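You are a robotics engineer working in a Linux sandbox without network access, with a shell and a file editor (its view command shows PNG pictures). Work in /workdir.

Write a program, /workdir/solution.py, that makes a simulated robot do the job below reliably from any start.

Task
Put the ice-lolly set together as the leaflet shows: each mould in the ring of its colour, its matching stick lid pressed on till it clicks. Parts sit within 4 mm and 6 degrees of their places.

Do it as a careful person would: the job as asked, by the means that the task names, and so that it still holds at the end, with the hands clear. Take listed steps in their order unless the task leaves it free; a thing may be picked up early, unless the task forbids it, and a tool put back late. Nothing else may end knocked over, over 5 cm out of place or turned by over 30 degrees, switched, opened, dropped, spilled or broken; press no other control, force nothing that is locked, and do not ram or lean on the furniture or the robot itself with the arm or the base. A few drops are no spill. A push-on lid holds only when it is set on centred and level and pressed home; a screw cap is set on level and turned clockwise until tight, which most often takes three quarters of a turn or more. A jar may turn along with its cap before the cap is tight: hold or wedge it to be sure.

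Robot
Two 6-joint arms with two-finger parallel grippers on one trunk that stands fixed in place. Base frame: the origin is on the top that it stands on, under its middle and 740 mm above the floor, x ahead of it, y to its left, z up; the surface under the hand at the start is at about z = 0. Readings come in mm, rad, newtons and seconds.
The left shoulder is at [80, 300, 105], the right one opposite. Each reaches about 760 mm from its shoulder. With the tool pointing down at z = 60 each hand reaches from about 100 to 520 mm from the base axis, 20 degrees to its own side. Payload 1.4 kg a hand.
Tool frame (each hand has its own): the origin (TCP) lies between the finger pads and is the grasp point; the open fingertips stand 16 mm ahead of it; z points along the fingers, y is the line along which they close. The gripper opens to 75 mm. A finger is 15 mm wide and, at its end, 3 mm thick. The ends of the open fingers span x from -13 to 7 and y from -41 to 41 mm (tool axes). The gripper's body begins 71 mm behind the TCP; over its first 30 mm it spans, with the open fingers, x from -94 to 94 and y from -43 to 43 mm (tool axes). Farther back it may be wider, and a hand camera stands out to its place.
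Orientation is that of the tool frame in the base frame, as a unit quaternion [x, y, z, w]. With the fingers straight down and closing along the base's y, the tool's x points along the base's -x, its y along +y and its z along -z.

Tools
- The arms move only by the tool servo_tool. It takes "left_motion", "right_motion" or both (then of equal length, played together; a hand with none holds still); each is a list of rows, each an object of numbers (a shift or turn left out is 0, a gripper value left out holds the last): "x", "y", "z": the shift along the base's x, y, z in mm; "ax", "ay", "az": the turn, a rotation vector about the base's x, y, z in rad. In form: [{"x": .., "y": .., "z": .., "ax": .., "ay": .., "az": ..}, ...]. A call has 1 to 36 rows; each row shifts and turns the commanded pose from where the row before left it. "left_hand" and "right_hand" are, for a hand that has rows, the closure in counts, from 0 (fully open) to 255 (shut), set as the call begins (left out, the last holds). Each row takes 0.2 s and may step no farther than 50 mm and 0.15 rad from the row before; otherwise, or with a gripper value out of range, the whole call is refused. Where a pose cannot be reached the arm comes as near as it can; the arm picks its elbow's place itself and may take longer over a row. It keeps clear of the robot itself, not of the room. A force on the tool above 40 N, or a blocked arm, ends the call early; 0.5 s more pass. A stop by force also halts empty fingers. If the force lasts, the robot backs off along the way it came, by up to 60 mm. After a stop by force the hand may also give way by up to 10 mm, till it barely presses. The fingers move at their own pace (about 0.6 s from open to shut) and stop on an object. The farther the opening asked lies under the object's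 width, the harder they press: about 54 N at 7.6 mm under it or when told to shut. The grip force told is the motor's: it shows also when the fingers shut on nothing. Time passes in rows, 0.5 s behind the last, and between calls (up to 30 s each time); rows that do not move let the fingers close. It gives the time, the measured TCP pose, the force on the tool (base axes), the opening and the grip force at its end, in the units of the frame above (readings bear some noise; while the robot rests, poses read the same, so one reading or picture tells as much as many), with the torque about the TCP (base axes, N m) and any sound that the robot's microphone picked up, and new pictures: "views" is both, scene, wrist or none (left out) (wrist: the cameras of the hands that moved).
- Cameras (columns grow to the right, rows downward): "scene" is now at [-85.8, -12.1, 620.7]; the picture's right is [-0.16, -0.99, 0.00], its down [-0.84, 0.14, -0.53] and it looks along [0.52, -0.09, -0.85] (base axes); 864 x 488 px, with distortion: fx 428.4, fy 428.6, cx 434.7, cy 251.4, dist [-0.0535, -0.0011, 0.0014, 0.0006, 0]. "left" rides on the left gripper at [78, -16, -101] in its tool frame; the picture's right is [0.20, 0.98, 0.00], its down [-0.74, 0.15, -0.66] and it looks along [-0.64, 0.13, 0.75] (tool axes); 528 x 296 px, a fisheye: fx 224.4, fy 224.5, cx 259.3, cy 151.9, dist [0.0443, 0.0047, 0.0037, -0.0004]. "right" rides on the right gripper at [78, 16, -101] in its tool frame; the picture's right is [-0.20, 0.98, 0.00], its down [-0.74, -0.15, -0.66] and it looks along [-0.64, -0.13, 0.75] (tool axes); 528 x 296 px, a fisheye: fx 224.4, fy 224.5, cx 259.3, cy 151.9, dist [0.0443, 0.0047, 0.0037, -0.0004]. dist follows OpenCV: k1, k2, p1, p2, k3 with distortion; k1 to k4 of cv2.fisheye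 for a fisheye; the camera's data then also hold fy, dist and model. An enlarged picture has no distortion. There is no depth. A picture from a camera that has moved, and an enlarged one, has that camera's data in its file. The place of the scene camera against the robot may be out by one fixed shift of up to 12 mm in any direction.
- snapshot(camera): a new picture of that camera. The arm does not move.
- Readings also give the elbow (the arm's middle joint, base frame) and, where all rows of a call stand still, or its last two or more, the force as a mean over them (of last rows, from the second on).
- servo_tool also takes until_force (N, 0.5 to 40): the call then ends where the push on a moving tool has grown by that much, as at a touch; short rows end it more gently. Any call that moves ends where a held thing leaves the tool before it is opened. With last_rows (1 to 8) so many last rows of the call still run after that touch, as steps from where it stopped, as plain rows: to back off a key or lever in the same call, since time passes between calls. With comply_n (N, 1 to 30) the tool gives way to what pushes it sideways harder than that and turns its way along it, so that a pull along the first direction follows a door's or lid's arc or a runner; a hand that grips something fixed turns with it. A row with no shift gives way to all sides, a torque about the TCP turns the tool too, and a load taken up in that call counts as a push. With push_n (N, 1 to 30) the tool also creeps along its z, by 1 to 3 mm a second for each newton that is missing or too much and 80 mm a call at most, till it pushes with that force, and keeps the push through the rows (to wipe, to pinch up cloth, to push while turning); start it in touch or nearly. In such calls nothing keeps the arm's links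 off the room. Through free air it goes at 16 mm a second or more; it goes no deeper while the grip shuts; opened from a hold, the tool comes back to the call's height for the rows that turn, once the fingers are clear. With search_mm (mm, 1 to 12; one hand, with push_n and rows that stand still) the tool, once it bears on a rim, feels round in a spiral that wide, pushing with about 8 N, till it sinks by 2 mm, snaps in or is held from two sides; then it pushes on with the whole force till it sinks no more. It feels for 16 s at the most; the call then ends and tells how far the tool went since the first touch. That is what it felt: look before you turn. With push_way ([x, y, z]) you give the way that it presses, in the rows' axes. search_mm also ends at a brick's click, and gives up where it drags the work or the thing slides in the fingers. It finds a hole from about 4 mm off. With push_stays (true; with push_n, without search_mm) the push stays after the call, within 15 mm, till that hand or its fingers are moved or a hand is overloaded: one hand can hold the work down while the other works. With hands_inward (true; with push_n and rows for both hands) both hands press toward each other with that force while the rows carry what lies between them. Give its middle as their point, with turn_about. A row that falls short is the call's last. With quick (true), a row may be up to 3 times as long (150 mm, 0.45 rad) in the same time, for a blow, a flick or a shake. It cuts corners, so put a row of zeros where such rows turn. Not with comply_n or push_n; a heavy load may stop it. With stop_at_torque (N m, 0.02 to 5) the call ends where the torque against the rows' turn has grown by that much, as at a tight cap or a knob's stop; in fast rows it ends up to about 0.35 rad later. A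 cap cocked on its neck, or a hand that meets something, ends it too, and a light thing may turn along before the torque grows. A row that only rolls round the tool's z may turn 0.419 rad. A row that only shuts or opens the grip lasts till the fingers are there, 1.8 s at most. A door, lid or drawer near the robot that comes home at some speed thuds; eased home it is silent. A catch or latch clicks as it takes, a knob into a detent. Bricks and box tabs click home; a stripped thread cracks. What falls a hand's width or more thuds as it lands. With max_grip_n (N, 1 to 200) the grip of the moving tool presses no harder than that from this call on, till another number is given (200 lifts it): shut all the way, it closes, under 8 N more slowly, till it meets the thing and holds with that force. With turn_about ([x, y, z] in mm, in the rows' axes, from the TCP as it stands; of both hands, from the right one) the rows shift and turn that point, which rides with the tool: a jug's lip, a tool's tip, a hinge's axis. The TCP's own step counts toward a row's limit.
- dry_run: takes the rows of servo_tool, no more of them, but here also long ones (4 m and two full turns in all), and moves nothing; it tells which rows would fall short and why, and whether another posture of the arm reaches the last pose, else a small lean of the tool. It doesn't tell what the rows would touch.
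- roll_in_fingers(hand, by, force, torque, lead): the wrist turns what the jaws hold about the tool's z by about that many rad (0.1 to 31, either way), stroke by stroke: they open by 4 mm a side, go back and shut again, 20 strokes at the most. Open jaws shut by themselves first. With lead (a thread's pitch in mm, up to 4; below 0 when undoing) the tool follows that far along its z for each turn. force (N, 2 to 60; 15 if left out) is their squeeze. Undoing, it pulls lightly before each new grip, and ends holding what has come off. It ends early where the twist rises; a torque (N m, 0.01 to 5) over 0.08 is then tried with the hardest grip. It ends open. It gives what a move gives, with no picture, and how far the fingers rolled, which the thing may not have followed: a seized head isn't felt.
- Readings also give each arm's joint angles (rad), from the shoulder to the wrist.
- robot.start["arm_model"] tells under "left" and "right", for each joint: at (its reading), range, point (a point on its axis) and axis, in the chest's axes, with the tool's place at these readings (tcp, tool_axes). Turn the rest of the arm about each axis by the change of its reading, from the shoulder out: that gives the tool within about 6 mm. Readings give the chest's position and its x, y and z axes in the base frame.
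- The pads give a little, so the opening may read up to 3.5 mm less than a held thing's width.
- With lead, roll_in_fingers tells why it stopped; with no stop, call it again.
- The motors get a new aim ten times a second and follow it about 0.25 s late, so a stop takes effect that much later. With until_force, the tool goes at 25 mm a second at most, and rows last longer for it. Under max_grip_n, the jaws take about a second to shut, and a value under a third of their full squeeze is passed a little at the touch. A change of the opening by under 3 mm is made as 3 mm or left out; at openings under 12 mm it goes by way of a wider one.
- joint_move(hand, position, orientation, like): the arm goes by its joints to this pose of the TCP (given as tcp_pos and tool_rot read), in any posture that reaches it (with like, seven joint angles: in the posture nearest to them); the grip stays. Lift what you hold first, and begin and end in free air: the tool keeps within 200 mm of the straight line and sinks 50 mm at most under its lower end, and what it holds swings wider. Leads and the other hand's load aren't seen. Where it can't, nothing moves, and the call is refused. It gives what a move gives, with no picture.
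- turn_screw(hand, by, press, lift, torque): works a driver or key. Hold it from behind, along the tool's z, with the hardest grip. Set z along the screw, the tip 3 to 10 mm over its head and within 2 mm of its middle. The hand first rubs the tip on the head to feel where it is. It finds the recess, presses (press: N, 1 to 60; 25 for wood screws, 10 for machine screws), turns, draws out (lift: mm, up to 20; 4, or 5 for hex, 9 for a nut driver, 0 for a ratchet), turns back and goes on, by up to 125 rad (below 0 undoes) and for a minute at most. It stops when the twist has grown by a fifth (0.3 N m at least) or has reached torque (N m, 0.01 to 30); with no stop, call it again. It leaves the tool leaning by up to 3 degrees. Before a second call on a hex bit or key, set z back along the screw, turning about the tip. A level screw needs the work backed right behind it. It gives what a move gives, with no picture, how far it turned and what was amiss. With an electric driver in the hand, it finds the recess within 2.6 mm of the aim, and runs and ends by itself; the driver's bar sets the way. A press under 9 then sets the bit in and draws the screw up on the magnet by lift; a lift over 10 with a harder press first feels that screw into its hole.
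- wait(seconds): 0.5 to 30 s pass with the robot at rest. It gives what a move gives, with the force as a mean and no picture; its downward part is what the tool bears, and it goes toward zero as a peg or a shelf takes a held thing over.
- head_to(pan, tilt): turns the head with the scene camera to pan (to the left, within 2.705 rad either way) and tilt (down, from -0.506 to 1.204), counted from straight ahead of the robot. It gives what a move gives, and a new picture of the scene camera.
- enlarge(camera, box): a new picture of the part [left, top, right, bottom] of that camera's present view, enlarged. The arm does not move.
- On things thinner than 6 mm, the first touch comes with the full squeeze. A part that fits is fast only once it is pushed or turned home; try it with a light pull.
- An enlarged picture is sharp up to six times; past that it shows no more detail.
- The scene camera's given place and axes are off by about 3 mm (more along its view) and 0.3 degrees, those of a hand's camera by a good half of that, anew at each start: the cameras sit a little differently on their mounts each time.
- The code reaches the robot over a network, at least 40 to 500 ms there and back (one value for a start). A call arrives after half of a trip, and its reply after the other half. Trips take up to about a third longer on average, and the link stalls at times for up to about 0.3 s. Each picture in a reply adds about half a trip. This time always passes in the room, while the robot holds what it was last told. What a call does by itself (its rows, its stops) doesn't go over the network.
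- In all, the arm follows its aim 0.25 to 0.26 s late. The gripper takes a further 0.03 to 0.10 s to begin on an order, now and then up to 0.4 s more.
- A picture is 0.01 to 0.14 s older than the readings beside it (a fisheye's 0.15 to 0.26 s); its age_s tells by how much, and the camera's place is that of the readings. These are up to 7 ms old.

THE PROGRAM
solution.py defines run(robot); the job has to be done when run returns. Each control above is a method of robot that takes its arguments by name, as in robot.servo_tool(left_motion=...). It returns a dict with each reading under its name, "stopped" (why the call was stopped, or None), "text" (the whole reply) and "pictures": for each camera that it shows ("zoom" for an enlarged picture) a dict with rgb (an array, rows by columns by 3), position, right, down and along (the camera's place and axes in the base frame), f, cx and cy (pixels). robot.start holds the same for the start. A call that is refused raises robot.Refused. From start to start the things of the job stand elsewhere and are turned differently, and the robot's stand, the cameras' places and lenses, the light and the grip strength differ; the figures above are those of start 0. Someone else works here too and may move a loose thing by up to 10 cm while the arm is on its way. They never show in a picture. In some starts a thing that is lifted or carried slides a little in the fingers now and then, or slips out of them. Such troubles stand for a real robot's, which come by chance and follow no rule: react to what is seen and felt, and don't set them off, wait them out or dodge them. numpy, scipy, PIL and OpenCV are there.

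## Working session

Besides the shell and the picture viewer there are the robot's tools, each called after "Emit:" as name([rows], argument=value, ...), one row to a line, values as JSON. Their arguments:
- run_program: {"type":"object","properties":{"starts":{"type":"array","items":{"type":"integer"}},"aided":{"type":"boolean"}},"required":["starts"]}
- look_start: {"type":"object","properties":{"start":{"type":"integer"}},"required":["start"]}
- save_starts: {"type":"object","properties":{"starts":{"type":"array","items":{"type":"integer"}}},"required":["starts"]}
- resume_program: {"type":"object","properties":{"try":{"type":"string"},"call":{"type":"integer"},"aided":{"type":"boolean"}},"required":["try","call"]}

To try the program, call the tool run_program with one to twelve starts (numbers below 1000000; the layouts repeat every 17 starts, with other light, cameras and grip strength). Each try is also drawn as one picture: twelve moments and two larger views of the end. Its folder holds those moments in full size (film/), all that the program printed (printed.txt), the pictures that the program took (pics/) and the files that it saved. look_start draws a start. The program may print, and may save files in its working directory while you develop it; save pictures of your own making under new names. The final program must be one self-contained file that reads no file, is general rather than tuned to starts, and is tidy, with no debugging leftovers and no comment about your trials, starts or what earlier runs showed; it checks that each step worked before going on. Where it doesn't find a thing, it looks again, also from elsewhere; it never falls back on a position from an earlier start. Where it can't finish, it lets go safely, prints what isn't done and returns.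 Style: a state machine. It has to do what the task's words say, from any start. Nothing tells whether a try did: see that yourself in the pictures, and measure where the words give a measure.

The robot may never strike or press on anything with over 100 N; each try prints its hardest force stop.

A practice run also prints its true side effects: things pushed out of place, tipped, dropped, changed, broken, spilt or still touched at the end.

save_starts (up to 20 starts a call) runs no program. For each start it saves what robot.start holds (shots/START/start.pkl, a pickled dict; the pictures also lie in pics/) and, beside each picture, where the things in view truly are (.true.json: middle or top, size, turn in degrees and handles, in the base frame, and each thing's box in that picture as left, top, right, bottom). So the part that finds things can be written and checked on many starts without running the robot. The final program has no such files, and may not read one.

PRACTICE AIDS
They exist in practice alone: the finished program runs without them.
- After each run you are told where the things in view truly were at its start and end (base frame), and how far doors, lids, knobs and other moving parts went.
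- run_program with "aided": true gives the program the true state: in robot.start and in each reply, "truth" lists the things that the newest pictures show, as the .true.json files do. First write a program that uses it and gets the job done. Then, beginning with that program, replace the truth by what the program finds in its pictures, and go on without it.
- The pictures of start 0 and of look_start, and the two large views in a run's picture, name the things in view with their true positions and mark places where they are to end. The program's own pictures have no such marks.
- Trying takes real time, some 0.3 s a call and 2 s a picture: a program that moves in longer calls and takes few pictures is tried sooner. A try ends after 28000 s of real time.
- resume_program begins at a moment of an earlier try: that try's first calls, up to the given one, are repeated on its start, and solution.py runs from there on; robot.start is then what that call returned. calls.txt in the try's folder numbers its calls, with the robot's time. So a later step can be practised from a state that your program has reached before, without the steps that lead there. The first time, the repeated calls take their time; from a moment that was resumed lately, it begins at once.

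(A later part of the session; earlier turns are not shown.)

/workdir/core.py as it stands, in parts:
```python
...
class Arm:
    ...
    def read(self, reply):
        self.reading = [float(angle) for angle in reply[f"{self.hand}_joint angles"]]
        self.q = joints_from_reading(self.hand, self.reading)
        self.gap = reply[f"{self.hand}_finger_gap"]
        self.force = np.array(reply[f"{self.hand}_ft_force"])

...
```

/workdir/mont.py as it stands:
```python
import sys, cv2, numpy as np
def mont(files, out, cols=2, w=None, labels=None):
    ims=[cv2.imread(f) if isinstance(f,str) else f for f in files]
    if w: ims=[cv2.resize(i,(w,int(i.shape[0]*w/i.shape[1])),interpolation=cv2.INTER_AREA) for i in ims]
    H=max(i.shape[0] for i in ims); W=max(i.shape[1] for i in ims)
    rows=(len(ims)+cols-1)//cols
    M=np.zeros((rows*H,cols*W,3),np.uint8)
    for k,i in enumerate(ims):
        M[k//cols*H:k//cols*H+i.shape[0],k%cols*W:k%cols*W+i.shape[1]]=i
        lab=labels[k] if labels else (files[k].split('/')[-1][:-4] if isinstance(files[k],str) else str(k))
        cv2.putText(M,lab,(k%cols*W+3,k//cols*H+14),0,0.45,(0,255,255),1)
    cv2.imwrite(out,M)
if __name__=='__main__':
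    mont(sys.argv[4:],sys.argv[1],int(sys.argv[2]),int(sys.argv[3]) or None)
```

View /workdir/v/pl.png

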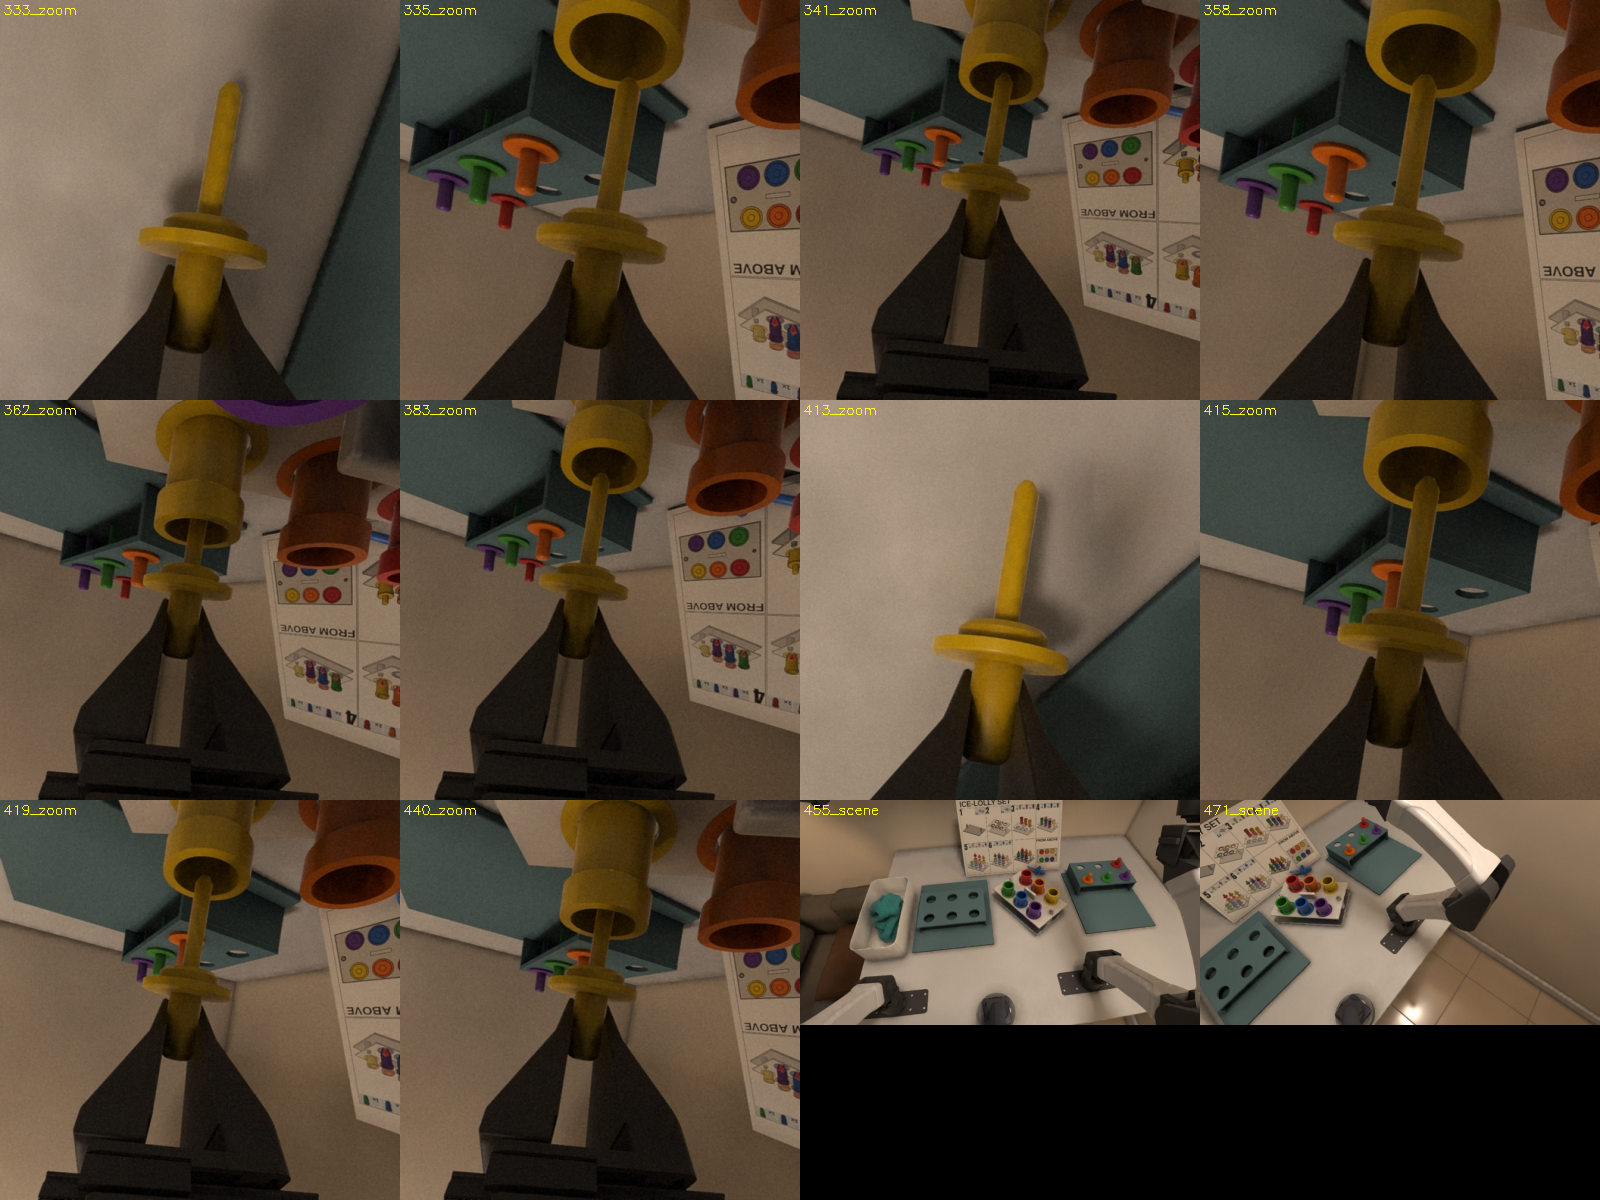

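```bash
cd /workdir && cat solution_stub.py && cat > solution.py <<'E'
import sys
sys.path.insert(0,'/workdir')
import dev
dev.STOP=lambda job,name: name=='let_go'
dev.SAVE_AT+=('unload','approach')
def run(robot): dev.run(robot)
E
cat src/p5_arm.py | sed -n 1,232p
```

```text
import sys
sys.path.insert(0,'/workdir')
import dev
def run(robot): dev.run(robot)


# ---------------------------------------------------------------------------
# An arm. Its joint readings are off by some degrees, so it is calibrated from
# its own camera's pictures. Joint vectors are readings; poses are true ones.
# ---------------------------------------------------------------------------

class Trouble(Exception):
    """A step did not go as planned."""


OPEN = 75.0
MISHAPS = ("out of reach", "leant on")

# Slices of a finger: place along the tool's z, reach along its -x, thickness.
FINGER = ((14.5, 9, 3), (7, 13, 4.4), (0, 17, 5.5), (-10, 25, 8), (-20, 33, 11), (-31, 43, 16), (-45, 58, 23),
          (-64, 94, 29))

# Spheres round the links: frame, centre, radius.
LINKS = ([(1, (0, 0, z), 52) for z in (140, 200, 264)] + [(2, (-60, 0, z), 50) for z in (15, 60, 125, 190, 245)]
         + [(3, (0, 0, 60), 45), (3, (-64, 0, WRIST), 44)])
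UPPER_LINK = Box((-31, -40, -31), (31, 40, UPPER_ARM))
PEDESTAL = Round([(80, 38), (0, 38)])

# How stiffly the motors hold the joints (N mm a rad).
STIFFNESS = np.array([300.0, 300.0, 300.0, 15.0, 15.0, 15.0]) * 1000
JOINT_AXES = (2, 1, 1, 1, 0, 2)

# How far friction makes each joint trail its command, and the tool (shift, turn).
FRICTION = np.array([2.0, 5.0, 3.0, 10.0, 10.0, 8.0]) / 1000
TRAIL = np.repeat([2.0, 0.008], 3)

# Expected errors of the six joints, of the base (shift, turn) and of the camera's mount (shift, turn).
ERROR_SPREAD = np.r_[np.repeat([0.015, 0.045], 3), 9.0, 9.0, 4.0, np.repeat([0.003, 1.0, 0.003], 3)]


def gripper_spheres(hand):
    """Spheres round the shut gripper: x, y, z, radius and the side to which each moves as it opens."""
    y = 18 if hand == "right" else -18
    return np.array([(x, side * thick / 2, z, thick / 2, side) for z, back, thick in FINGER
                     for x in np.linspace(thick / 2 - back, 7 - thick / 2, 4) for side in (-1, 1)]
                    + [corner for side in (-1, 1)
                       for corner in ((-90, side * 26, -62, 6, side), (-90, side * 42, -82, 4, 0))]
                    + [(x, y, -89, 17, 0) for x in (-80, -55, -30, -5) for y in (-33, 0, 33)]
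                    + [(-75, 0, -112, 22, 0)] + [(-44, 0, z, 36, 0) for z in (-115, -145, -175)]
                    + [(x, y * x / 86, -122, 15, 0) for x in (5, 30, 55)] + [(86, y, -113, 24, 0)])


class Arm:
    def __init__(self, robot, hand):
        self.robot, self.hand = robot, hand
        self.read(robot.start)
        self.target, self.lead, self.aim = self.q, np.zeros(6), forward(hand, self.q)
        self.lens = robot.start["pictures"][hand]
        self.white = white_of(self.lens["rgb"])
        self.mount = inv(self.aim) @ camera_pose(self.lens)
        self.gripper = gripper_spheres(hand)
        self.opening, self.clicks, self.came_by = OPEN, 0, []
        self.low, self.high = JOINT_LOW, JOINT_HIGH
        self.error, self.marks = np.zeros(18), []
        self.postures, self.doubt = [], 32.0       # from where it has been calibrated, and how far (mm) it may be off

    def read(self, reply):
        self.reading = [float(angle) for angle in reply[f"{self.hand}_joint angles"]]
        self.q = joints_from_reading(self.hand, self.reading)
        self.gap = reply[f"{self.hand}_finger_gap"]
        self.force = np.array(reply[f"{self.hand}_ft_force"])

    def base(self):
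        return shifted(turned(HERE, self.error[9:12], ARM_BASE[self.hand]), self.error[6:9])

    def tool(self, q=None):
        return self.base() @ forward(self.hand, (self.q if q is None else q) + self.error[:6])

    def mount_fix(self):
        return shifted(turned(HERE, self.error[15:], self.mount[:3, 3]), self.error[12:15])

    def camera(self, q=None):
        return self.tool(q) @ self.mount_fix() @ self.mount

    def solve(self, T):
        """Joint readings for tool poses, and how far (rad) they stay inside their ranges."""
        q, room = inverse(self.hand, inv(self.base()) @ T)
        q = q - self.error[:6]
        return q, np.minimum(room, np.minimum(q - self.low, self.high - q).min(-1))

    def gripper_points(self, opening):
        return self.gripper[:, :3] + np.multiply.outer(opening, self.gripper[:, 4] / 2)[..., None] * EY

    def frames(self, q):
        """The frames of the links. The error of the base belongs to the hand's readings, not to the shoulder."""
        frames = link_frames(self.hand, q + self.error[:6])
        return frames[:2] + [self.base() @ frame for frame in frames[2:]]

    def spheres(self, q, opening):
        """Centres and radii of the spheres round the links and the gripper, and the frames of the links."""
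        frames = self.frames(q)
        links = np.stack([frames[k][..., :3, :] @ (*centre, 1) for k, centre, _ in LINKS], -2)
        centres = np.concatenate([links, apply(frames[-1], self.gripper_points(opening))], -2)
        return centres, np.r_[[radius for _, _, radius in LINKS], self.gripper[:, 3]], frames

    def members(self):
        """The arm as an obstacle to the other one."""
        centres, radii, _ = self.spheres(self.q, OPEN)
        blocks = [*zip(centres[:len(LINKS)], radii), *((apply(self.tool(), (0, 0, z)), 100) for z in (-130, -60))]
        blocks.append((ARM_BASE[self.hand] + 70 * EZ, 70))
        return [(None, Round([(r, r), (-r, r)]), pose(centre)) for centre, r in blocks]

    # Moving

    def run(self, path, **options):
        """Plays a list of joint vectors, one a row, and tells why it stopped early, if it did."""
        for first in range(0, len(path), 36):
            rows = []
            for T in forward(self.hand, np.array(path[first:first + 36])):
                aim = stepped(T, self.lead)
                rows.append(dict(zip(("x", "y", "z", "ax", "ay", "az"), step_between(self.aim, aim).tolist())))
                self.aim = aim
            reply = self.robot.servo_tool(**{f"{self.hand}_motion": rows}, **options)
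            self.read(reply)
            self.clicks += any(line.startswith("heard") and ("snap" in line or "click" in line)
                               for line in reply["text"].splitlines())
            stop = reply["stopped"] or next((words for words in MISHAPS if words in reply["text"]), None)
            if stop:
                self.target, self.lead, self.aim = self.q, np.zeros(6), forward(self.hand, self.q)
                return stop
        self.target = path[-1]
        return None

    def move(self, path, **options):
        stop = self.run(path, **options)
        if stop:
            raise Trouble(f"the {self.hand} arm was stopped: {stop}")

    def sweep(self, corners):
        """Moves along straight lines between joint vectors, slowing down at each."""
        path, start, self.lead = [], self.target, self.lead - np.clip(self.lead, -TRAIL, TRAIL)
        for end in corners:
            fine = forward(self.hand, np.linspace(start, end, 31))
            shifts, turns = norm(np.diff(fine[:, :3, 3], axis=0)), norm(rotvec(fine[1:] @ inv(fine[:-1])))
            effort = np.maximum(shifts / 44, turns / 0.135)
            effort = np.r_[0, np.cumsum(np.maximum(effort, np.abs(end - start).max() / 30 / 0.15) + 1e-9)]
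            t = np.linspace(0, 1, 2 + int(1.55 * effort[-1]))[1:]
            shares = np.interp(t - np.sin(2 * np.pi * t) / (4 * np.pi), effort / effort[-1], np.linspace(0, 1, 31))
            path += list(start + shares[:, None] * (end - start))
            start = end
        self.came_by = [self.target] + path
        self.move(path + [path[-1]] * 2)
        self.came_by = []

    def retreat(self):
        """Goes back a little along a sweep that was stopped."""
        way, self.came_by = self.came_by, []
        if way:
            self.sweep([way[max(0, np.argmin(norm(np.array(way) - self.q)) - 3)]])

    def glide(self, *poses, step=5.0, touch=None):
        """Moves slowly along straight lines through tool poses, since the soft wrist strays from them at speed.

        With touch (N), it ends where it meets that force, and tells if it did.
        """
        path = [self.target]
        for end in poses:
            start = self.tool(path[-1])
            distance, angle = apart(start, end)
            count = 1 + int(max(distance, 100 * angle) / step)
            q, room = self.solve(blend(start, end, np.arange(1, count + 1) / count))
            if room.min() < -0.01:
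                raise Trouble(f"the {self.hand} arm cannot reach that far")
            path += list(q)
        rows = list(path[1:] + FRICTION * np.tanh(np.diff(path, axis=0) / 0.002))
        stop = self.run(rows + [rows[-1], path[-1]], **({"until_force": touch} if touch else {}))
        if stop and "as was asked" not in stop:
            raise Trouble(f"the {self.hand} arm was stopped: {stop}")
        return bool(stop)

    def miss(self):
        """The shift and turn that are missing to the target."""
        return step_between(forward(self.hand, self.q), forward(self.hand, self.target))

    def settle(self, tolerance=1.3):
        """Leads the command past the target until the soft joints have arrived."""
        for _ in range(3):
            distance, angle = norm(self.miss().reshape(2, 3))
            if max(distance, 110 * angle) < tolerance:
                break
            self.mind_stops()
            if distance > 14:
                raise Trouble(f"the {self.hand} hand is caught on something")
            self.lead = self.lead + 0.8 * self.miss()
            self.move([self.target] * 2)

    def mind_stops(self):
        """A joint whose reading is off may meet its stop early. Its range is then narrowed."""
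        lag = inverse(self.hand, self.aim)[0] - self.q
        at_low, at_high = (lag < -0.045) & (self.q < JOINT_LOW + 0.15), (lag > 0.045) & (self.q > JOINT_HIGH - 0.15)
        if np.any(at_low | at_high):
            self.low, self.high = np.where(at_low, self.q, self.low), np.where(at_high, self.q, self.high)
            self.target, self.lead = self.q, np.zeros(6)
            raise Trouble(f"a joint of the {self.hand} arm is at its stop")

    def anchor(self):
        """Sets the commanded pose afresh if stops have left it elsewhere than is believed. For free air only."""
        if not alike(forward(self.hand, self.q), self.aim, 11, 0.045):
            self.lead, self.aim = np.zeros(6), forward(self.hand, self.target)
            self.read(self.robot.joint_move(hand=self.hand, position=self.aim[:3, 3].tolist(), like=self.reading,
                                            orientation=Rotation.from_matrix(self.aim[:3, :3]).as_quat().tolist()))

    def strain(self, q, point, force):
        """How far the joints' commands must lie beyond the joints for the tool to push with that force."""
        torques = [np.sum(np.cross(point - frame[..., :3, 3], force) * frame[..., :3, axis], -1)
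                   for frame, axis in zip(self.frames(q), JOINT_AXES)]
        return np.stack(torques, -1) / STIFFNESS

    def push(self, point, before, after):
        """Changes evenly the force with which the tool pushes down at a point."""
        rest = self.target
        start, end = (rest + self.strain(rest, point, -force * EZ) for force in (before, after))
        self.move(list(np.linspace(start, end, 2 + int(np.abs(end - start).sum() / 0.06))[1:]) + [end] * 2)
        self.target = rest

    def set_fingers(self, opening):
        self.opening = min(opening, OPEN)
        self.move([self.target] * 4, **{f"{self.hand}_hand": int(round(255 * (1 - self.opening / OPEN)))})

    # Looking

    def view_of(self, picture):
        correction = self.tool() @ self.mount_fix() @ inv(forward(self.hand, self.q))
        return View(picture, self.white, correction @ camera_pose(picture))

    def look(self):
```

Emit:
run_program(starts=[157,163,160,161], aided=true)

```text
start 157: the program ran to its end; ended at 939 s after 459 calls; force stops 0; side effects: none; picture: runs/045_start157/film.png
truly, at the start (base frame, mm): steel lolly stand middle [376.0, -162.0, 34.0], turned -145.0 degrees; white rack plate middle [249.0, -478.0, 25.0], turned 110.0 degrees; green lolly mould middle [415.0, 205.0, 51.0], turned -90.0 degrees; purple lolly mould middle [488.0, 108.0, 51.0], turned -165.0 degrees; orange lolly mould middle [415.0, 45.0, 51.0], turned -90.0 degrees; yellow lolly mould middle [330.0, 205.0, 51.0], turned -90.0 degrees; red lolly mould middle [244.0, 202.0, 51.0], turned -163.0 degrees; blue lolly mould middle [495.0, 181.0, 51.0], turned 52.0 degrees; blue stick lid middle [545.0, -233.0, 24.0], turned -82.0 degrees; yellow stick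 lid middle [580.0, -459.0, 17.0], turned 73.0 degrees; red stick lid middle [497.0, -565.0, 56.0], turned -90.0 degrees; orange stick lid middle [422.0, -405.0, 56.0], turned -90.0 degrees; green stick lid middle [422.0, -485.0, 56.0], turned -90.0 degrees; purple stick lid middle [422.0, -565.0, 56.0], turned -90.0 degrees; small teal t-shirt middle [366.0, 349.0, 42.0], its own corners (two of the hem, then the upper outer ends) [[363.0, 414.0, 5.0], [372.0, 356.0, 5.0], [263.0, 313.0, 5.0], [444.0, 402.0, 5.0]], the middle of its top edge [346.0, 303.0, 12.0], 17% lying open; washing basket middle [355.0, 355.0, 45.0], turned 180.0 degrees
truly, at the end (base frame, mm): steel lolly stand middle [376.0, -162.0, 34.0], turned -145.0 degrees; white rack plate middle [376.0, -163.0, 67.0], turned -145.0 degrees; green lolly mould middle [402.0, -88.0, 55.0], turned 156.0 degrees; purple lolly mould middle [298.0, -161.0, 55.0], turned 140.0 degrees; orange lolly mould middle [402.0, -200.0, 55.0], turned -70.0 degrees; yellow lolly mould middle [351.0, -237.0, 55.0], turned -86.0 degrees; red lolly mould middle [456.0, -164.0, 55.0], turned 140.0 degrees; blue lolly mould middle [351.0, -125.0, 55.0], turned -39.0 degrees; blue stick lid middle [351.0, -125.0, 89.0], turned 100.0 degrees; yellow stick lid middle [351.0, -237.0, 89.0], turned -74.0 degrees; red stick lid middle [456.0, -164.0, 89.0], turned -43.0 degrees; orange stick lid middle [402.0, -200.0, 89.0], turned -58.0 degrees; green stick lid middle [402.0, -88.0, 89.0], turned -28.0 degrees; purple stick lid middle [298.0, -161.0, 89.0], turned -1.0 degrees
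calls 459 undone 0 carries 15 troubles 0 real 691s cpu 53s

start 163: the program ran to its end; ended at 1164 s after 512 calls; force stops 0; side effects: none; picture: runs/045_start163/film.png
truly, at the start (base frame, mm): steel lolly stand middle [381.0, -77.0, 34.0], turned -90.0 degrees; white rack plate middle [293.0, -456.0, 25.0], turned 95.0 degrees; green lolly mould middle [510.0, 287.0, 51.0], turned 130.0 degrees; purple lolly mould middle [418.0, 208.0, 51.0], turned -91.0 degrees; orange lolly mould middle [517.0, 84.0, 51.0], turned 88.0 degrees; yellow lolly mould middle [228.0, 231.0, 51.0], turned 62.0 degrees; red lolly mould middle [202.0, 157.0, 43.0], turned -93.0 degrees; blue lolly mould middle [625.0, 216.0, 18.0], turned -100.0 degrees; blue stick lid middle [484.0, -303.0, 56.0], turned -82.0 degrees; yellow stick lid middle [496.0, -382.0, 56.0], turned -82.0 degrees; red stick lid middle [491.0, -595.0, 24.0], turned -5.0 degrees; orange stick lid middle [413.0, -217.0, 24.0], turned 75.0 degrees; green stick lid middle [421.0, -393.0, 56.0], turned -82.0 degrees; purple stick lid middle [507.0, -635.0, 24.0], turned 158.0 degrees; left mould board middle [378.0, 209.0, 22.0], turned -91.0 degrees; small teal t-shirt middle [369.0, 449.0, 43.0], its own corners (two of the hem, then the upper outer ends) [[363.0, 514.0, 5.0], [372.0, 456.0, 5.0], [263.0, 413.0, 5.0], [444.0, 502.0, 5.0]], the middle of its top edge [347.0, 403.0, 12.0], 16% lying open
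truly, at the end (base frame, mm): steel lolly stand middle [381.0, -77.0, 34.0], turned -90.0 degrees; white rack plate middle [382.0, -76.0, 67.0], turned -90.0 degrees; green lolly mould middle [337.0, -12.0, 55.0], turned 81.0 degrees; purple lolly mould middle [337.0, -139.0, 55.0], turned -169.0 degrees; orange lolly mould middle [428.0, -77.0, 55.0], turned 71.0 degrees; yellow lolly mould middle [428.0, -140.0, 55.0], turned 17.0 degrees; red lolly mould middle [429.0, -12.0, 55.0], turned -108.0 degrees; blue lolly mould middle [337.0, -77.0, 55.0], turned 169.0 degrees; blue stick lid middle [337.0, -77.0, 89.0], turned -30.0 degrees; yellow stick lid middle [428.0, -140.0, 89.0], turned -31.0 degrees; red stick lid middle [429.0, -12.0, 89.0], turned 34.0 degrees; orange stick lid middle [428.0, -77.0, 89.0], turned -162.0 degrees; green stick lid middle [337.0, -12.0, 89.0], turned -18.0 degrees; purple stick lid middle [337.0, -139.0, 89.0], turned 129.0 degrees
calls 512 undone 0 carries 18 troubles 0 real 788s cpu 59s

start 160: the program ran to its end; ended at 1063 s after 492 calls; force stops 0; side effects: none; picture: runs/045_start160/film.png
truly, at the start (base frame, mm): steel lolly stand middle [295.0, 58.0, 34.0], turned -11.0 degrees; white rack plate middle [278.0, -221.0, 25.0], turned -174.0 degrees; green lolly mould middle [497.0, 408.0, 51.0], turned -141.0 degrees; purple lolly mould middle [485.0, 296.0, 51.0], turned -28.0 degrees; orange lolly mould middle [504.0, 50.0, 43.0], turned 59.0 degrees; yellow lolly mould middle [240.0, 381.0, 51.0], turned 180.0 degrees; red lolly mould middle [246.0, 281.0, 51.0], turned -113.0 degrees; blue lolly mould middle [330.0, 245.0, 51.0], turned -90.0 degrees; blue stick lid middle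 [463.0, -30.0, 24.0], turned -107.0 degrees; yellow stick lid middle [476.0, -446.0, 24.0], turned -8.0 degrees; red stick lid middle [318.0, -420.0, 32.0], turned -128.0 degrees; orange stick lid middle [439.0, -208.0, 56.0], turned -89.0 degrees; green stick lid middle [440.0, -288.0, 56.0], turned -89.0 degrees; purple stick lid middle [606.0, -534.0, 24.0], turned 64.0 degrees; left mould board middle [375.0, 325.0, 22.0], turned -90.0 degrees; right mould board middle [393.0, -288.0, 32.0], turned -89.0 degrees
truly, at the end (base frame, mm): steel lolly stand middle [295.0, 58.0, 34.0], turned -11.0 degrees; white rack plate middle [296.0, 58.0, 67.0], turned -11.0 degrees; green lolly mould middle [225.0, 25.0, 55.0], turned 173.0 degrees; purple lolly mould middle [350.0, 2.0, 55.0], turned -82.0 degrees; orange lolly mould middle [304.0, 102.0, 55.0], turned 125.0 degrees; yellow lolly mould middle [368.0, 90.0, 55.0], turned 177.0 degrees; red lolly mould middle [242.0, 116.0, 55.0], turned -35.0 degrees; blue lolly mould middle [288.0, 14.0, 55.0], turned -87.0 degrees; blue stick lid middle [288.0, 14.0, 89.0], turned -100.0 degrees; yellow stick lid middle [368.0, 90.0, 89.0], turned 132.0 degrees; red stick lid middle [242.0, 116.0, 89.0], turned -113.0 degrees; orange stick lid middle [304.0, 102.0, 89.0], turned -29.0 degrees; green stick lid middle [225.0, 25.0, 89.0], turned -23.0 degrees; purple stick lid middle [350.0, 2.0, 89.0], turned -90.0 degrees
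calls 492 undone 0 carries 18 troubles 0 real 744s cpu 53s

start 161: the program ran to its end; ended at 1123 s after 519 calls; force stops 0; side effects: none; picture: runs/045_start161/film.png
truly, at the start (base frame, mm): steel lolly stand middle [361.0, 7.0, 34.0], turned 179.0 degrees; white rack plate middle [265.0, -237.0, 25.0], turned -93.0 degrees; green lolly mould middle [415.0, 405.0, 51.0], turned -90.0 degrees; purple lolly mould middle [511.0, 402.0, 51.0], turned 68.0 degrees; orange lolly mould middle [395.0, 186.0, 51.0], turned -150.0 degrees; yellow lolly mould middle [330.0, 405.0, 51.0], turned -90.0 degrees; red lolly mould middle [258.0, 380.0, 51.0], turned 118.0 degrees; blue lolly mould middle [619.0, 269.0, 18.0], turned -100.0 degrees; blue stick lid middle [543.0, -129.0, 24.0], turned -30.0 degrees; yellow stick lid middle [497.0, -285.0, 56.0], turned -90.0 degrees; red stick lid middle [376.0, -439.0, 24.0], turned -102.0 degrees; orange stick lid middle [450.0, -129.0, 24.0], turned 52.0 degrees; green stick lid middle [494.0, -485.0, 24.0], turned -83.0 degrees; purple stick lid middle [422.0, -365.0, 56.0], turned -90.0 degrees; left mould board middle [375.0, 325.0, 22.0], turned -90.0 degrees; right mould board middle [375.0, -285.0, 32.0], turned -90.0 degrees
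truly, at the end (base frame, mm): steel lolly stand middle [361.0, 7.0, 34.0], turned 179.0 degrees; white rack plate middle [361.0, 7.0, 67.0], turned 179.0 degrees; green lolly mould middle [427.0, 51.0, 55.0], turned -132.0 degrees; purple lolly mould middle [299.0, 54.0, 55.0], turned 3.0 degrees; orange lolly mould middle [361.0, -39.0, 55.0], turned -179.0 degrees; yellow lolly mould middle [297.0, -37.0, 55.0], turned -132.0 degrees; red lolly mould middle [425.0, -39.0, 55.0], turned 130.0 degrees; blue lolly mould middle [361.0, 53.0, 55.0], turned -105.0 degrees; blue stick lid middle [361.0, 53.0, 89.0], turned 124.0 degrees; yellow stick lid middle [297.0, -37.0, 89.0], turned -62.0 degrees; red stick lid middle [425.0, -39.0, 89.0], turned -45.0 degrees; orange stick lid middle [361.0, -39.0, 89.0], turned -173.0 degrees; green stick lid middle [427.0, 51.0, 89.0], turned -72.0 degrees; purple stick lid middle [299.0, 54.0, 89.0], turned -33.0 degrees
calls 519 undone 0 carries 20 troubles 0 real 794s cpu 59s
```

```bash
cd /workdir && cat > solution.py <<'E'
import sys, numpy as np
def show(r,f,tag):
    print(tag,r['stopped'],r['left_tcp_pos'],r['left_ft_force'],r['left_torque'],np.round(r['left_joint angles'],3).tolist(),file=f)
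    t=r.get('truth') or []
    for o in (t['things'] if isinstance(t,dict) else t):
        if o['name'] in('yellow stick lid','yellow lolly mould','purple lolly mould'): print('    ',o['name'],o['centre'],o.get('tilt'),file=f)
def run(robot):
    f=open('log.txt','w')
    print(robot.start['text'][:900],file=f); show(robot.start,f,'start')
    robot.enlarge(camera='scene',box=[400,90,624,216]); robot.snapshot(camera='left')
    for k in range(7):
        r=robot.servo_tool(left_motion=[{'z':-2},{},{}],views='scene' if k%2==0 else 'none'); show(r,f,k)
    robot.enlarge(camera='scene',box=[400,90,624,216]); robot.snapshot(camera='left')
E
```

```text
(no output)
```

Emit:
resume_program(try="044_start157", call=308, aided=true)

```text
start 157: the program ran to its end; ended at 689 s after 11 calls; force stops 0; side effects: lo yellow lid is still touched; picture: runs/046_start157/film.png
truly, at the start (base frame, mm): steel lolly stand middle [376.0, -162.0, 34.0], turned -145.0 degrees; white rack plate middle [249.0, -478.0, 25.0], turned 110.0 degrees; green lolly mould middle [415.0, 205.0, 51.0], turned -90.0 degrees; purple lolly mould middle [488.0, 108.0, 51.0], turned -165.0 degrees; orange lolly mould middle [415.0, 45.0, 51.0], turned -90.0 degrees; yellow lolly mould middle [330.0, 205.0, 51.0], turned -90.0 degrees; red lolly mould middle [244.0, 202.0, 51.0], turned -163.0 degrees; blue lolly mould middle [495.0, 181.0, 51.0], turned 52.0 degrees; blue stick lid middle [545.0, -233.0, 24.0], turned -82.0 degrees; yellow stick lid middle [580.0, -459.0, 17.0], turned 73.0 degrees; red stick lid middle [497.0, -565.0, 56.0], turned -90.0 degrees; orange stick lid middle [422.0, -405.0, 56.0], turned -90.0 degrees; green stick lid middle [422.0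, -485.0, 56.0], turned -90.0 degrees; purple stick lid middle [422.0, -565.0, 56.0], turned -90.0 degrees; small teal t-shirt middle [366.0, 349.0, 42.0], its own corners (two of the hem, then the upper outer ends) [[363.0, 414.0, 5.0], [372.0, 356.0, 5.0], [263.0, 313.0, 5.0], [444.0, 402.0, 5.0]], the middle of its top edge [346.0, 303.0, 12.0], 17% lying open; washing basket middle [355.0, 355.0, 45.0], turned 180.0 degrees
truly, at the end (base frame, mm): steel lolly stand middle [376.0, -162.0, 34.0], turned -145.0 degrees; white rack plate middle [376.0, -163.0, 67.0], turned -145.0 degrees; green lolly mould middle [402.0, -88.0, 55.0], turned -100.0 degrees; purple lolly mould middle [296.0, -163.0, 55.0], turned 144.0 degrees; orange lolly mould middle [403.0, -200.0, 55.0], turned -143.0 degrees; yellow lolly mould middle [349.0, -239.0, 55.0], turned 170.0 degrees; red lolly mould middle [454.0, -165.0, 55.0], turned 132.0 degrees; blue lolly mould middle [349.0, -126.0, 55.0], turned -26.0 degrees; blue stick lid middle [545.0, -233.0, 24.0], turned -82.0 degrees; yellow stick lid middle [350.0, -242.0, 90.0], turned -159.0 degrees; red stick lid middle [497.0, -565.0, 56.0], turned -90.0 degrees; orange stick lid middle [422.0, -405.0, 56.0], turned -90.0 degrees; green stick lid middle [422.0, -485.0, 56.0], turned -90.0 degrees; purple stick lid middle [422.0, -565.0, 56.0], turned -90.0 degrees; right mould board middle [375.0, -485.0, 32.0], turned -90.0 degrees; leaflet middle [655.0, -134.0, 133.0], turned -90.0 degrees
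```

```bash
cd /workdir && cut -c1-260 runs/046_start157/log.txt | grep -v "^right_\|^chest\|^head"; ls runs/046_start157/pics | grep png | tail -9 | tr '\n' ' '; P=runs/046_start157/pics; python3 mont.py v/pl.png 2 760 $(ls $P/*zoom.png | tail -2 | head -1) $(ls $P/*left.png | tail -2 | head -1) $(ls $P/*zoom.png | tail -1) $(ls $P/*left.png | tail -1)
```

```text
time: 677.4
left_tcp_pos: [343.1, -246.2, 137.1]
left_tool_rot: [0.418, 0.775, -0.239, 0.41]
left_ft_force: [0.8, -2.3, 5.4]
left_torque: [0.1, 0.06, 0.0]
left_finger_gap: 14.6
left_finger_force: 50.0
left_joint angles: [1.107, 0.684, 0.0, 1.14, 0.33, 1.641, 0.079]
left_elbow: [143.8, 133.0, 309.9]
left joints allow a turn about the tool's z of: [2.094, -1.92]
start None [343.1, -246.2, 137.1] [0.8, -2.3, 5.4] [0.1, 0.06, 0.0] [1.107, 0.684, 0.0, 1.14, 0.33, 1.641, 0.079]
     purple lolly mould [296.0, -163.0, 55.0] 0
     yellow lolly mould [348.0, -238.0, 55.0] 1
     yellow stick lid [348.0, -239.0, 90.0] 1
0 None [343.3, -246.7, 137.0] [0.6, -1.2, 5.1] [0.1, 0.09, 0.01] [1.107, 0.682, 0.0, 1.145, 0.323, 1.641, 0.079]
     purple lolly mould [296.0, -163.0, 55.0] 0
     yellow lolly mould [348.0, -238.0, 55.0] 1
     yellow stick lid [349.0, -240.0, 90.0] 1
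1 None [343.6, -247.5, 136.8] [0.0, -1.0, 6.3] [0.1, 0.1, 0.0] [1.107, 0.681, 0.0, 1.157, 0.305, 1.642, 0.079]
     purple lolly mould [296.0, -163.0, 55.0] 0
     yellow lolly mould [349.0, -239.0, 55.0] 2
     yellow stick lid [349.0, -241.0, 90.0] 2
2 None [343.8, -247.8, 136.3] [0.2, 0.2, 6.7] [0.14, 0.09, -0.03] [1.107, 0.681, 0.0, 1.159, 0.3, 1.642, 0.079]
     purple lolly mould [296.0, -163.0, 55.0] 0
     yellow lolly mould [349.0, -239.0, 55.0] 2
     yellow stick lid [350.0, -241.0, 91.0] 2
3 None [344.3, -247.8, 136.2] [-1.1, 1.0, 8.3] [0.21, 0.14, 0.04] [1.107, 0.679, 0.0, 1.164, 0.293, 1.642, 0.079]
     purple lolly mould [296.0, -163.0, 55.0] 0
     yellow lolly mould [349.0, -239.0, 55.0] 2
     yellow stick lid [350.0, -242.0, 90.0] 2
4 None [343.9, -248.3, 135.5] [-2.3, 3.0, 9.5] [0.31, 0.2, 0.04] [1.107, 0.679, 0.0, 1.168, 0.29, 1.642, 0.079]
     purple lolly mould [296.0, -163.0, 55.0] 0
     yellow lolly mould [349.0, -239.0, 55.0] 2
     yellow stick lid [350.0, -242.0, 90.0] 2
5 None [343.7, -248.1, 134.9] [-2.0, 3.4, 10.5] [0.3, 0.24, 0.01] [1.107, 0.681, 0.0, 1.169, 0.288, 1.642, 0.079]
     purple lolly mould [296.0, -163.0, 55.0] 0
     yellow lolly mould [349.0, -239.0, 55.0] 2
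     yellow stick lid [350.0, -242.0, 90.0] 2
6 None [343.9, -248.2, 134.6] [-3.3, 4.1, 11.8] [0.31, 0.2, 0.01] [1.107, 0.679, 0.0, 1.173, 0.283, 1.642, 0.079]
     purple lolly mould [296.0, -163.0, 55.0] 0
     yellow lolly mould [349.0, -239.0, 55.0] 2
     yellow stick lid [350.0, -242.0, 90.0] 2
351_zoom.png 352_left.png 353_scene.png 355_scene.png 357_scene.png 359_scene.png 360_zoom.png 361_left.png 
```

View /workdir/v/pl.png

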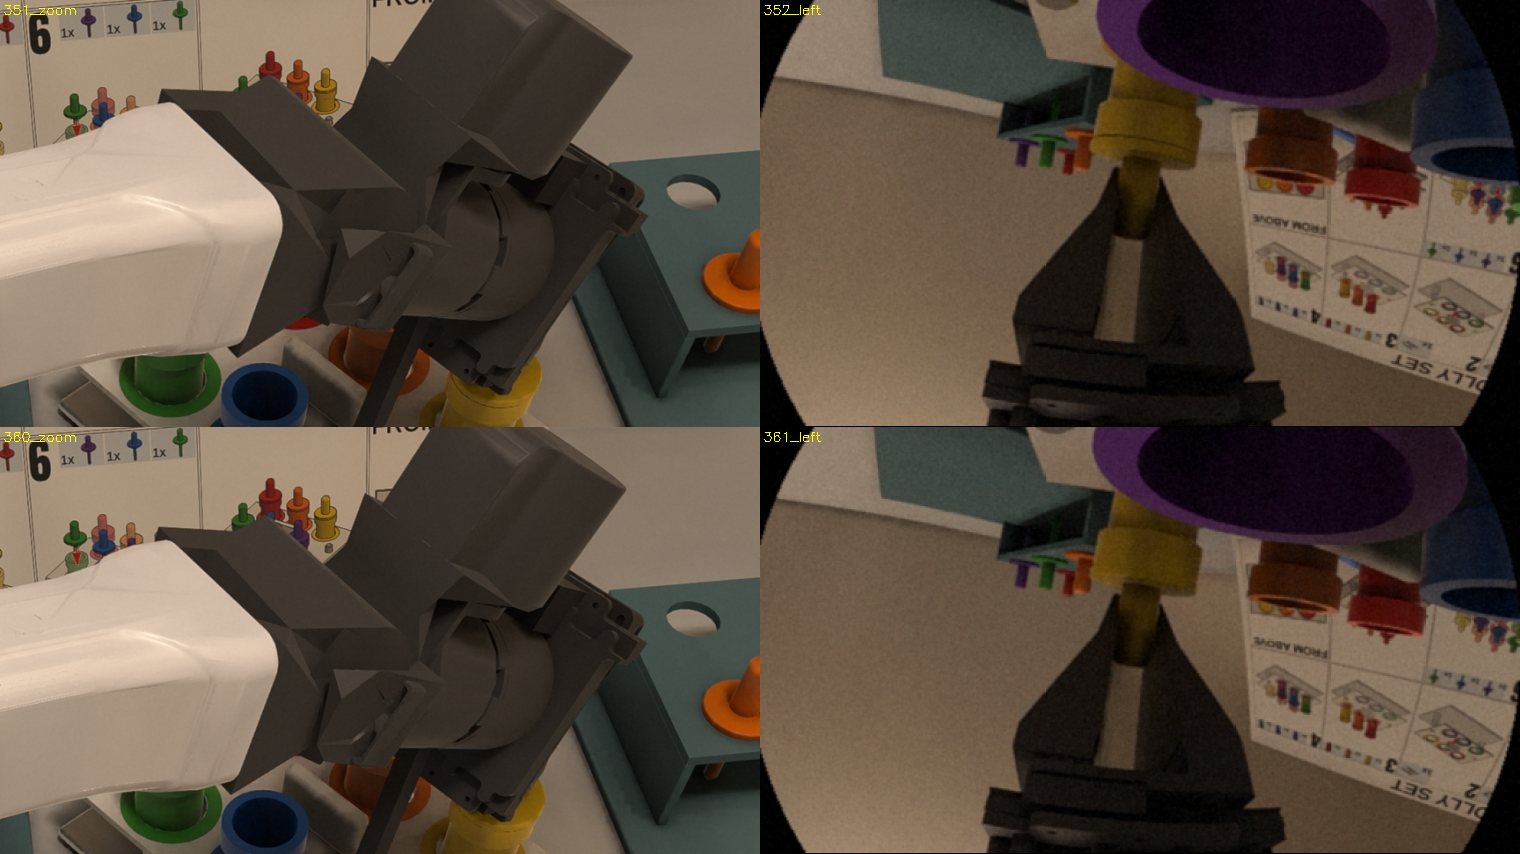

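```bash
cd /workdir && cat > t_short.py <<'E'
import re,glob,sys,numpy as np
rows=[]
for run in sorted(sum((glob.glob(f'runs/{r}_start*') for r in sys.argv[2:]),[])):
    try: L=open(run+'/log.txt').read().split('\n> ')
    except Exception: continue
    for i,b in enumerate(L[:-1]):
        if b.startswith(sys.argv[1]):
            m=re.findall(r'#(\d+) t\S+ (\w) bring \d+ \{[^}]*until[^}]*\} off \[([^\]]*)\] \S+ F \[([^\]]*)\](.*)',b)
            if not m: continue
            n,h,off,F,rest=m[-1]; off=np.array(off.split(),float); F=np.array(F.split(','),float)
            ok='!!' not in b; nxt=L[i+1]; click='!!' not in nxt
            mh=re.findall(r'mouth height (\d+)',b); vs=re.findall(r'vs truth \[([^\]]*)\]',b)
            rows.append((off[2],run[5:],n,h,b.split(' call')[0][len(sys.argv[1]):],off,F,ok,click,mh,vs[-2:],'STOP' if '**' in rest else ''))
z=np.array([r[0] for r in rows]); print(len(z),np.percentile(z,[1,10,50,90,97,99]).round(1))
for h in 'lr':
    zz=[r[0] for r in rows if r[3]==h]; print(h,len(zz),np.percentile(zz,[10,50,90,99]).round(1))
for r in sorted(rows,key=lambda r:-r[0])[:18]: print(*r[1:])
E
python3 t_short.py seat_lid 041 042 043 045; python3 t_short.py seat_plate 041 042 043 045 | head -14
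```

```text
241 [-0.   0.7  1.6  2.7  4.   6.2]
l 26 [0.2 1.4 2.4 2.6]
r 215 [0.7 1.7 2.8 6.3]
041_start120 422 r  purple lid [-0.3  0.6  7. ] [-1.3 -0.2  5.9] False True [] [' 1.   0.1 -1.8', '-2.7 -2.1 -2.4'] 
041_start120 388 r  purple lid [-0.5  0.8  6.7] [ 0.6 -0.4  2.2] False True [] [' 1.7  0.1 -2. ', '-2.7 -2.8 -2.9'] 
041_start112 416 r  purple lid [-0.4  2.8  6.3] [-0.2  0.1  4. ] False True [] [' 1.2  0.4 -0.9', ' 1.1  6.5 -3. '] 
041_start115 395 r  orange lid [3.4 4.  6.1] [-0.6  0.3  2.1] False True [] [' 1.8 -1.6  0.7', ' 4.6 -0.2 -0.7'] 
041_start112 458 r  purple lid [-1.8  2.7  5.8] [0.2 0.6 2.7] False True [] [' 1.2  2.  -1.2', ' 1.7  7.  -2.1'] 
041_start120 405 r  purple lid [-0.4  1.3  5.4] [-0.1 -0.3  2.6] False True [] [' 1.8  0.7 -1.3', ' 2.3  5.5 -1.3'] 
041_start112 437 r  purple lid [-1.3  2.9  5.2] [ 0.2 -0.7  3.3] False True [] ['1.1 3.2 0.6', ' 1.5  6.4 -0.8'] 
043_start149 541 r  green lid [2.5 2.9 4.1] [-0.8 -0.5 -1.4] True True ['120'] ['1.9 1.9 0.4', '1.9 1.9 0.4'] 
041_start121 459 r  blue lid [-2.5  1.   3.8] [-0.5 -0.4  1. ] True True [] [' 2.1 -1.7 -0.9', ' 2.1  0.4 -1.1'] 
043_start139 421 r  green lid [2.  1.3 3.8] [-1.8 -0.8 -0.7] True True ['124'] ['2.7 2.1 0.7', '2.7 2.1 0.7'] 
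043_start149 491 r  blue lid [-0.1  0.9  3.8] [0.1 0.5 1.1] True True ['102'] ['2.1 1.4 0.7', '2.1 1.4 0.7'] 
045_start161 433 r  blue lid [ 1.3 -0.6  3.7] [-0.5  0.2  0.7] True True ['50'] ['0.7 1.3 0.2', '0.7 1.3 0.2'] 
043_start146 330 r  orange lid [2.3 0.5 3.2] [-1.4 -0.9  3.3] True True ['98'] [' 3.2  2.2 -2.1', ' 3.2  2.2 -2.1'] 
042_start124 463 r  green lid [ 0.7 -0.2  3.1] [-0.3 -0.3  4.7] True True ['139'] [' 1.8  1.4 -2.4', ' 1.8  1.4 -2.4'] 
042_start128 367 r  red lid [3.  1.4 3.1] [ 0.7 -0.3  1.9] True True ['120'] [' 2.6  0.5 -3. ', ' 2.6  0.5 -3. '] 
043_start134 469 r  blue lid [2.  2.9 3.1] [-0.1 -0.1  3.5] True True ['101'] [' 2.9 -0.5 -0. ', ' 2.9 -0.5 -0. '] 
041_start117 440 r  blue lid [0.4 1.  2.9] [-0.1  0.2  0.6] True True [] [' 2.2 -0.   1.9', '1.5 1.  1.1'] 
042_start131 548 r  green lid [1.7 1.2 2.9] [-0.5 -0.8  3.9] True True ['120'] [' 2.3  0.1 -0.7', ' 2.3  0.1 -0.7'] 
57 [-0.7 -0.4  1.  15.9 18.3 18.6]
l 13 [-0.2  2.2 10.1 15.4]
r 44 [-0.3  0.8 15.9 18.6]
042_start134 67 r  plate [-0.9 -0.6 18.8] [-1.2 -1.4 -0.5] False True [] ['-0.9 -0.4  2. ', '-1.3  0.2  2.5'] STOP
041_start118 79 r  plate [-2.5 -2.2 18.4] [-2.  -2.2 -1.8] False True [] ['-1.3  0.3  2.2', '-1.6 -0.1  2. '] STOP
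042_start134 138 r  plate [-1.9 -0.8 18.3] [-1.9 -1.7 -0.8] False True [] ['-1.5 -0.2  1.6', '-0.7 -0.1  2.1'] STOP
042_start134 227 r  plate [-2.7  0.9 18. ] [-1.7 -1.3 -1.2] False True [] ['-0.3 -0.5  0.9', '-0.2  0.4  0.9'] STOP
041_start121 54 r  plate [-0.3  0.7 15.9] [-1.8 -0.1 -1.6] False True [] [' 0.5 -0.9  1.5', ' 0.3 -1.3  1.2'] STOP
042_start134 564 l  plate [-0.7  0.9 15.9] [-0.7  2.  -0.9] False True [] ['0.7 0.2 0.1'] STOP
043_start140 55 r  plate [ 1.3  0.9 15.9] [-1.9 -0.5  0.1] False True [] ['-0.9  0.4  0.8'] STOP
042_start134 287 l  plate [-2.4  2.6 11.9] [-0.2  0.4 -2.9] False True [] [' 1.3  0.5 -0.2', ' 1.1 -0.2 -0.4'] STOP
042_start134 652 l  plate [ 1.6 -0.4  2.8] [-1.  -1.5  2.8] True True [] [' 0.7  0.6 -0.2', ' 1.8  0.9 -0.6'] 
042_start134 520 l  plate [ 0.7 -0.1  2.7] [ 0.7 -0.9 -0.1] True True [] [' 1.  -0.1 -0.3', ' 1.5  0.3 -0.6'] 
042_start134 618 l  plate [1.1 0.5 2.3] [-2.1  1.4  0.2] True True [] [' 0.3 -0.2 -0.3', ' 1.4  0.6 -0.6'] 
```

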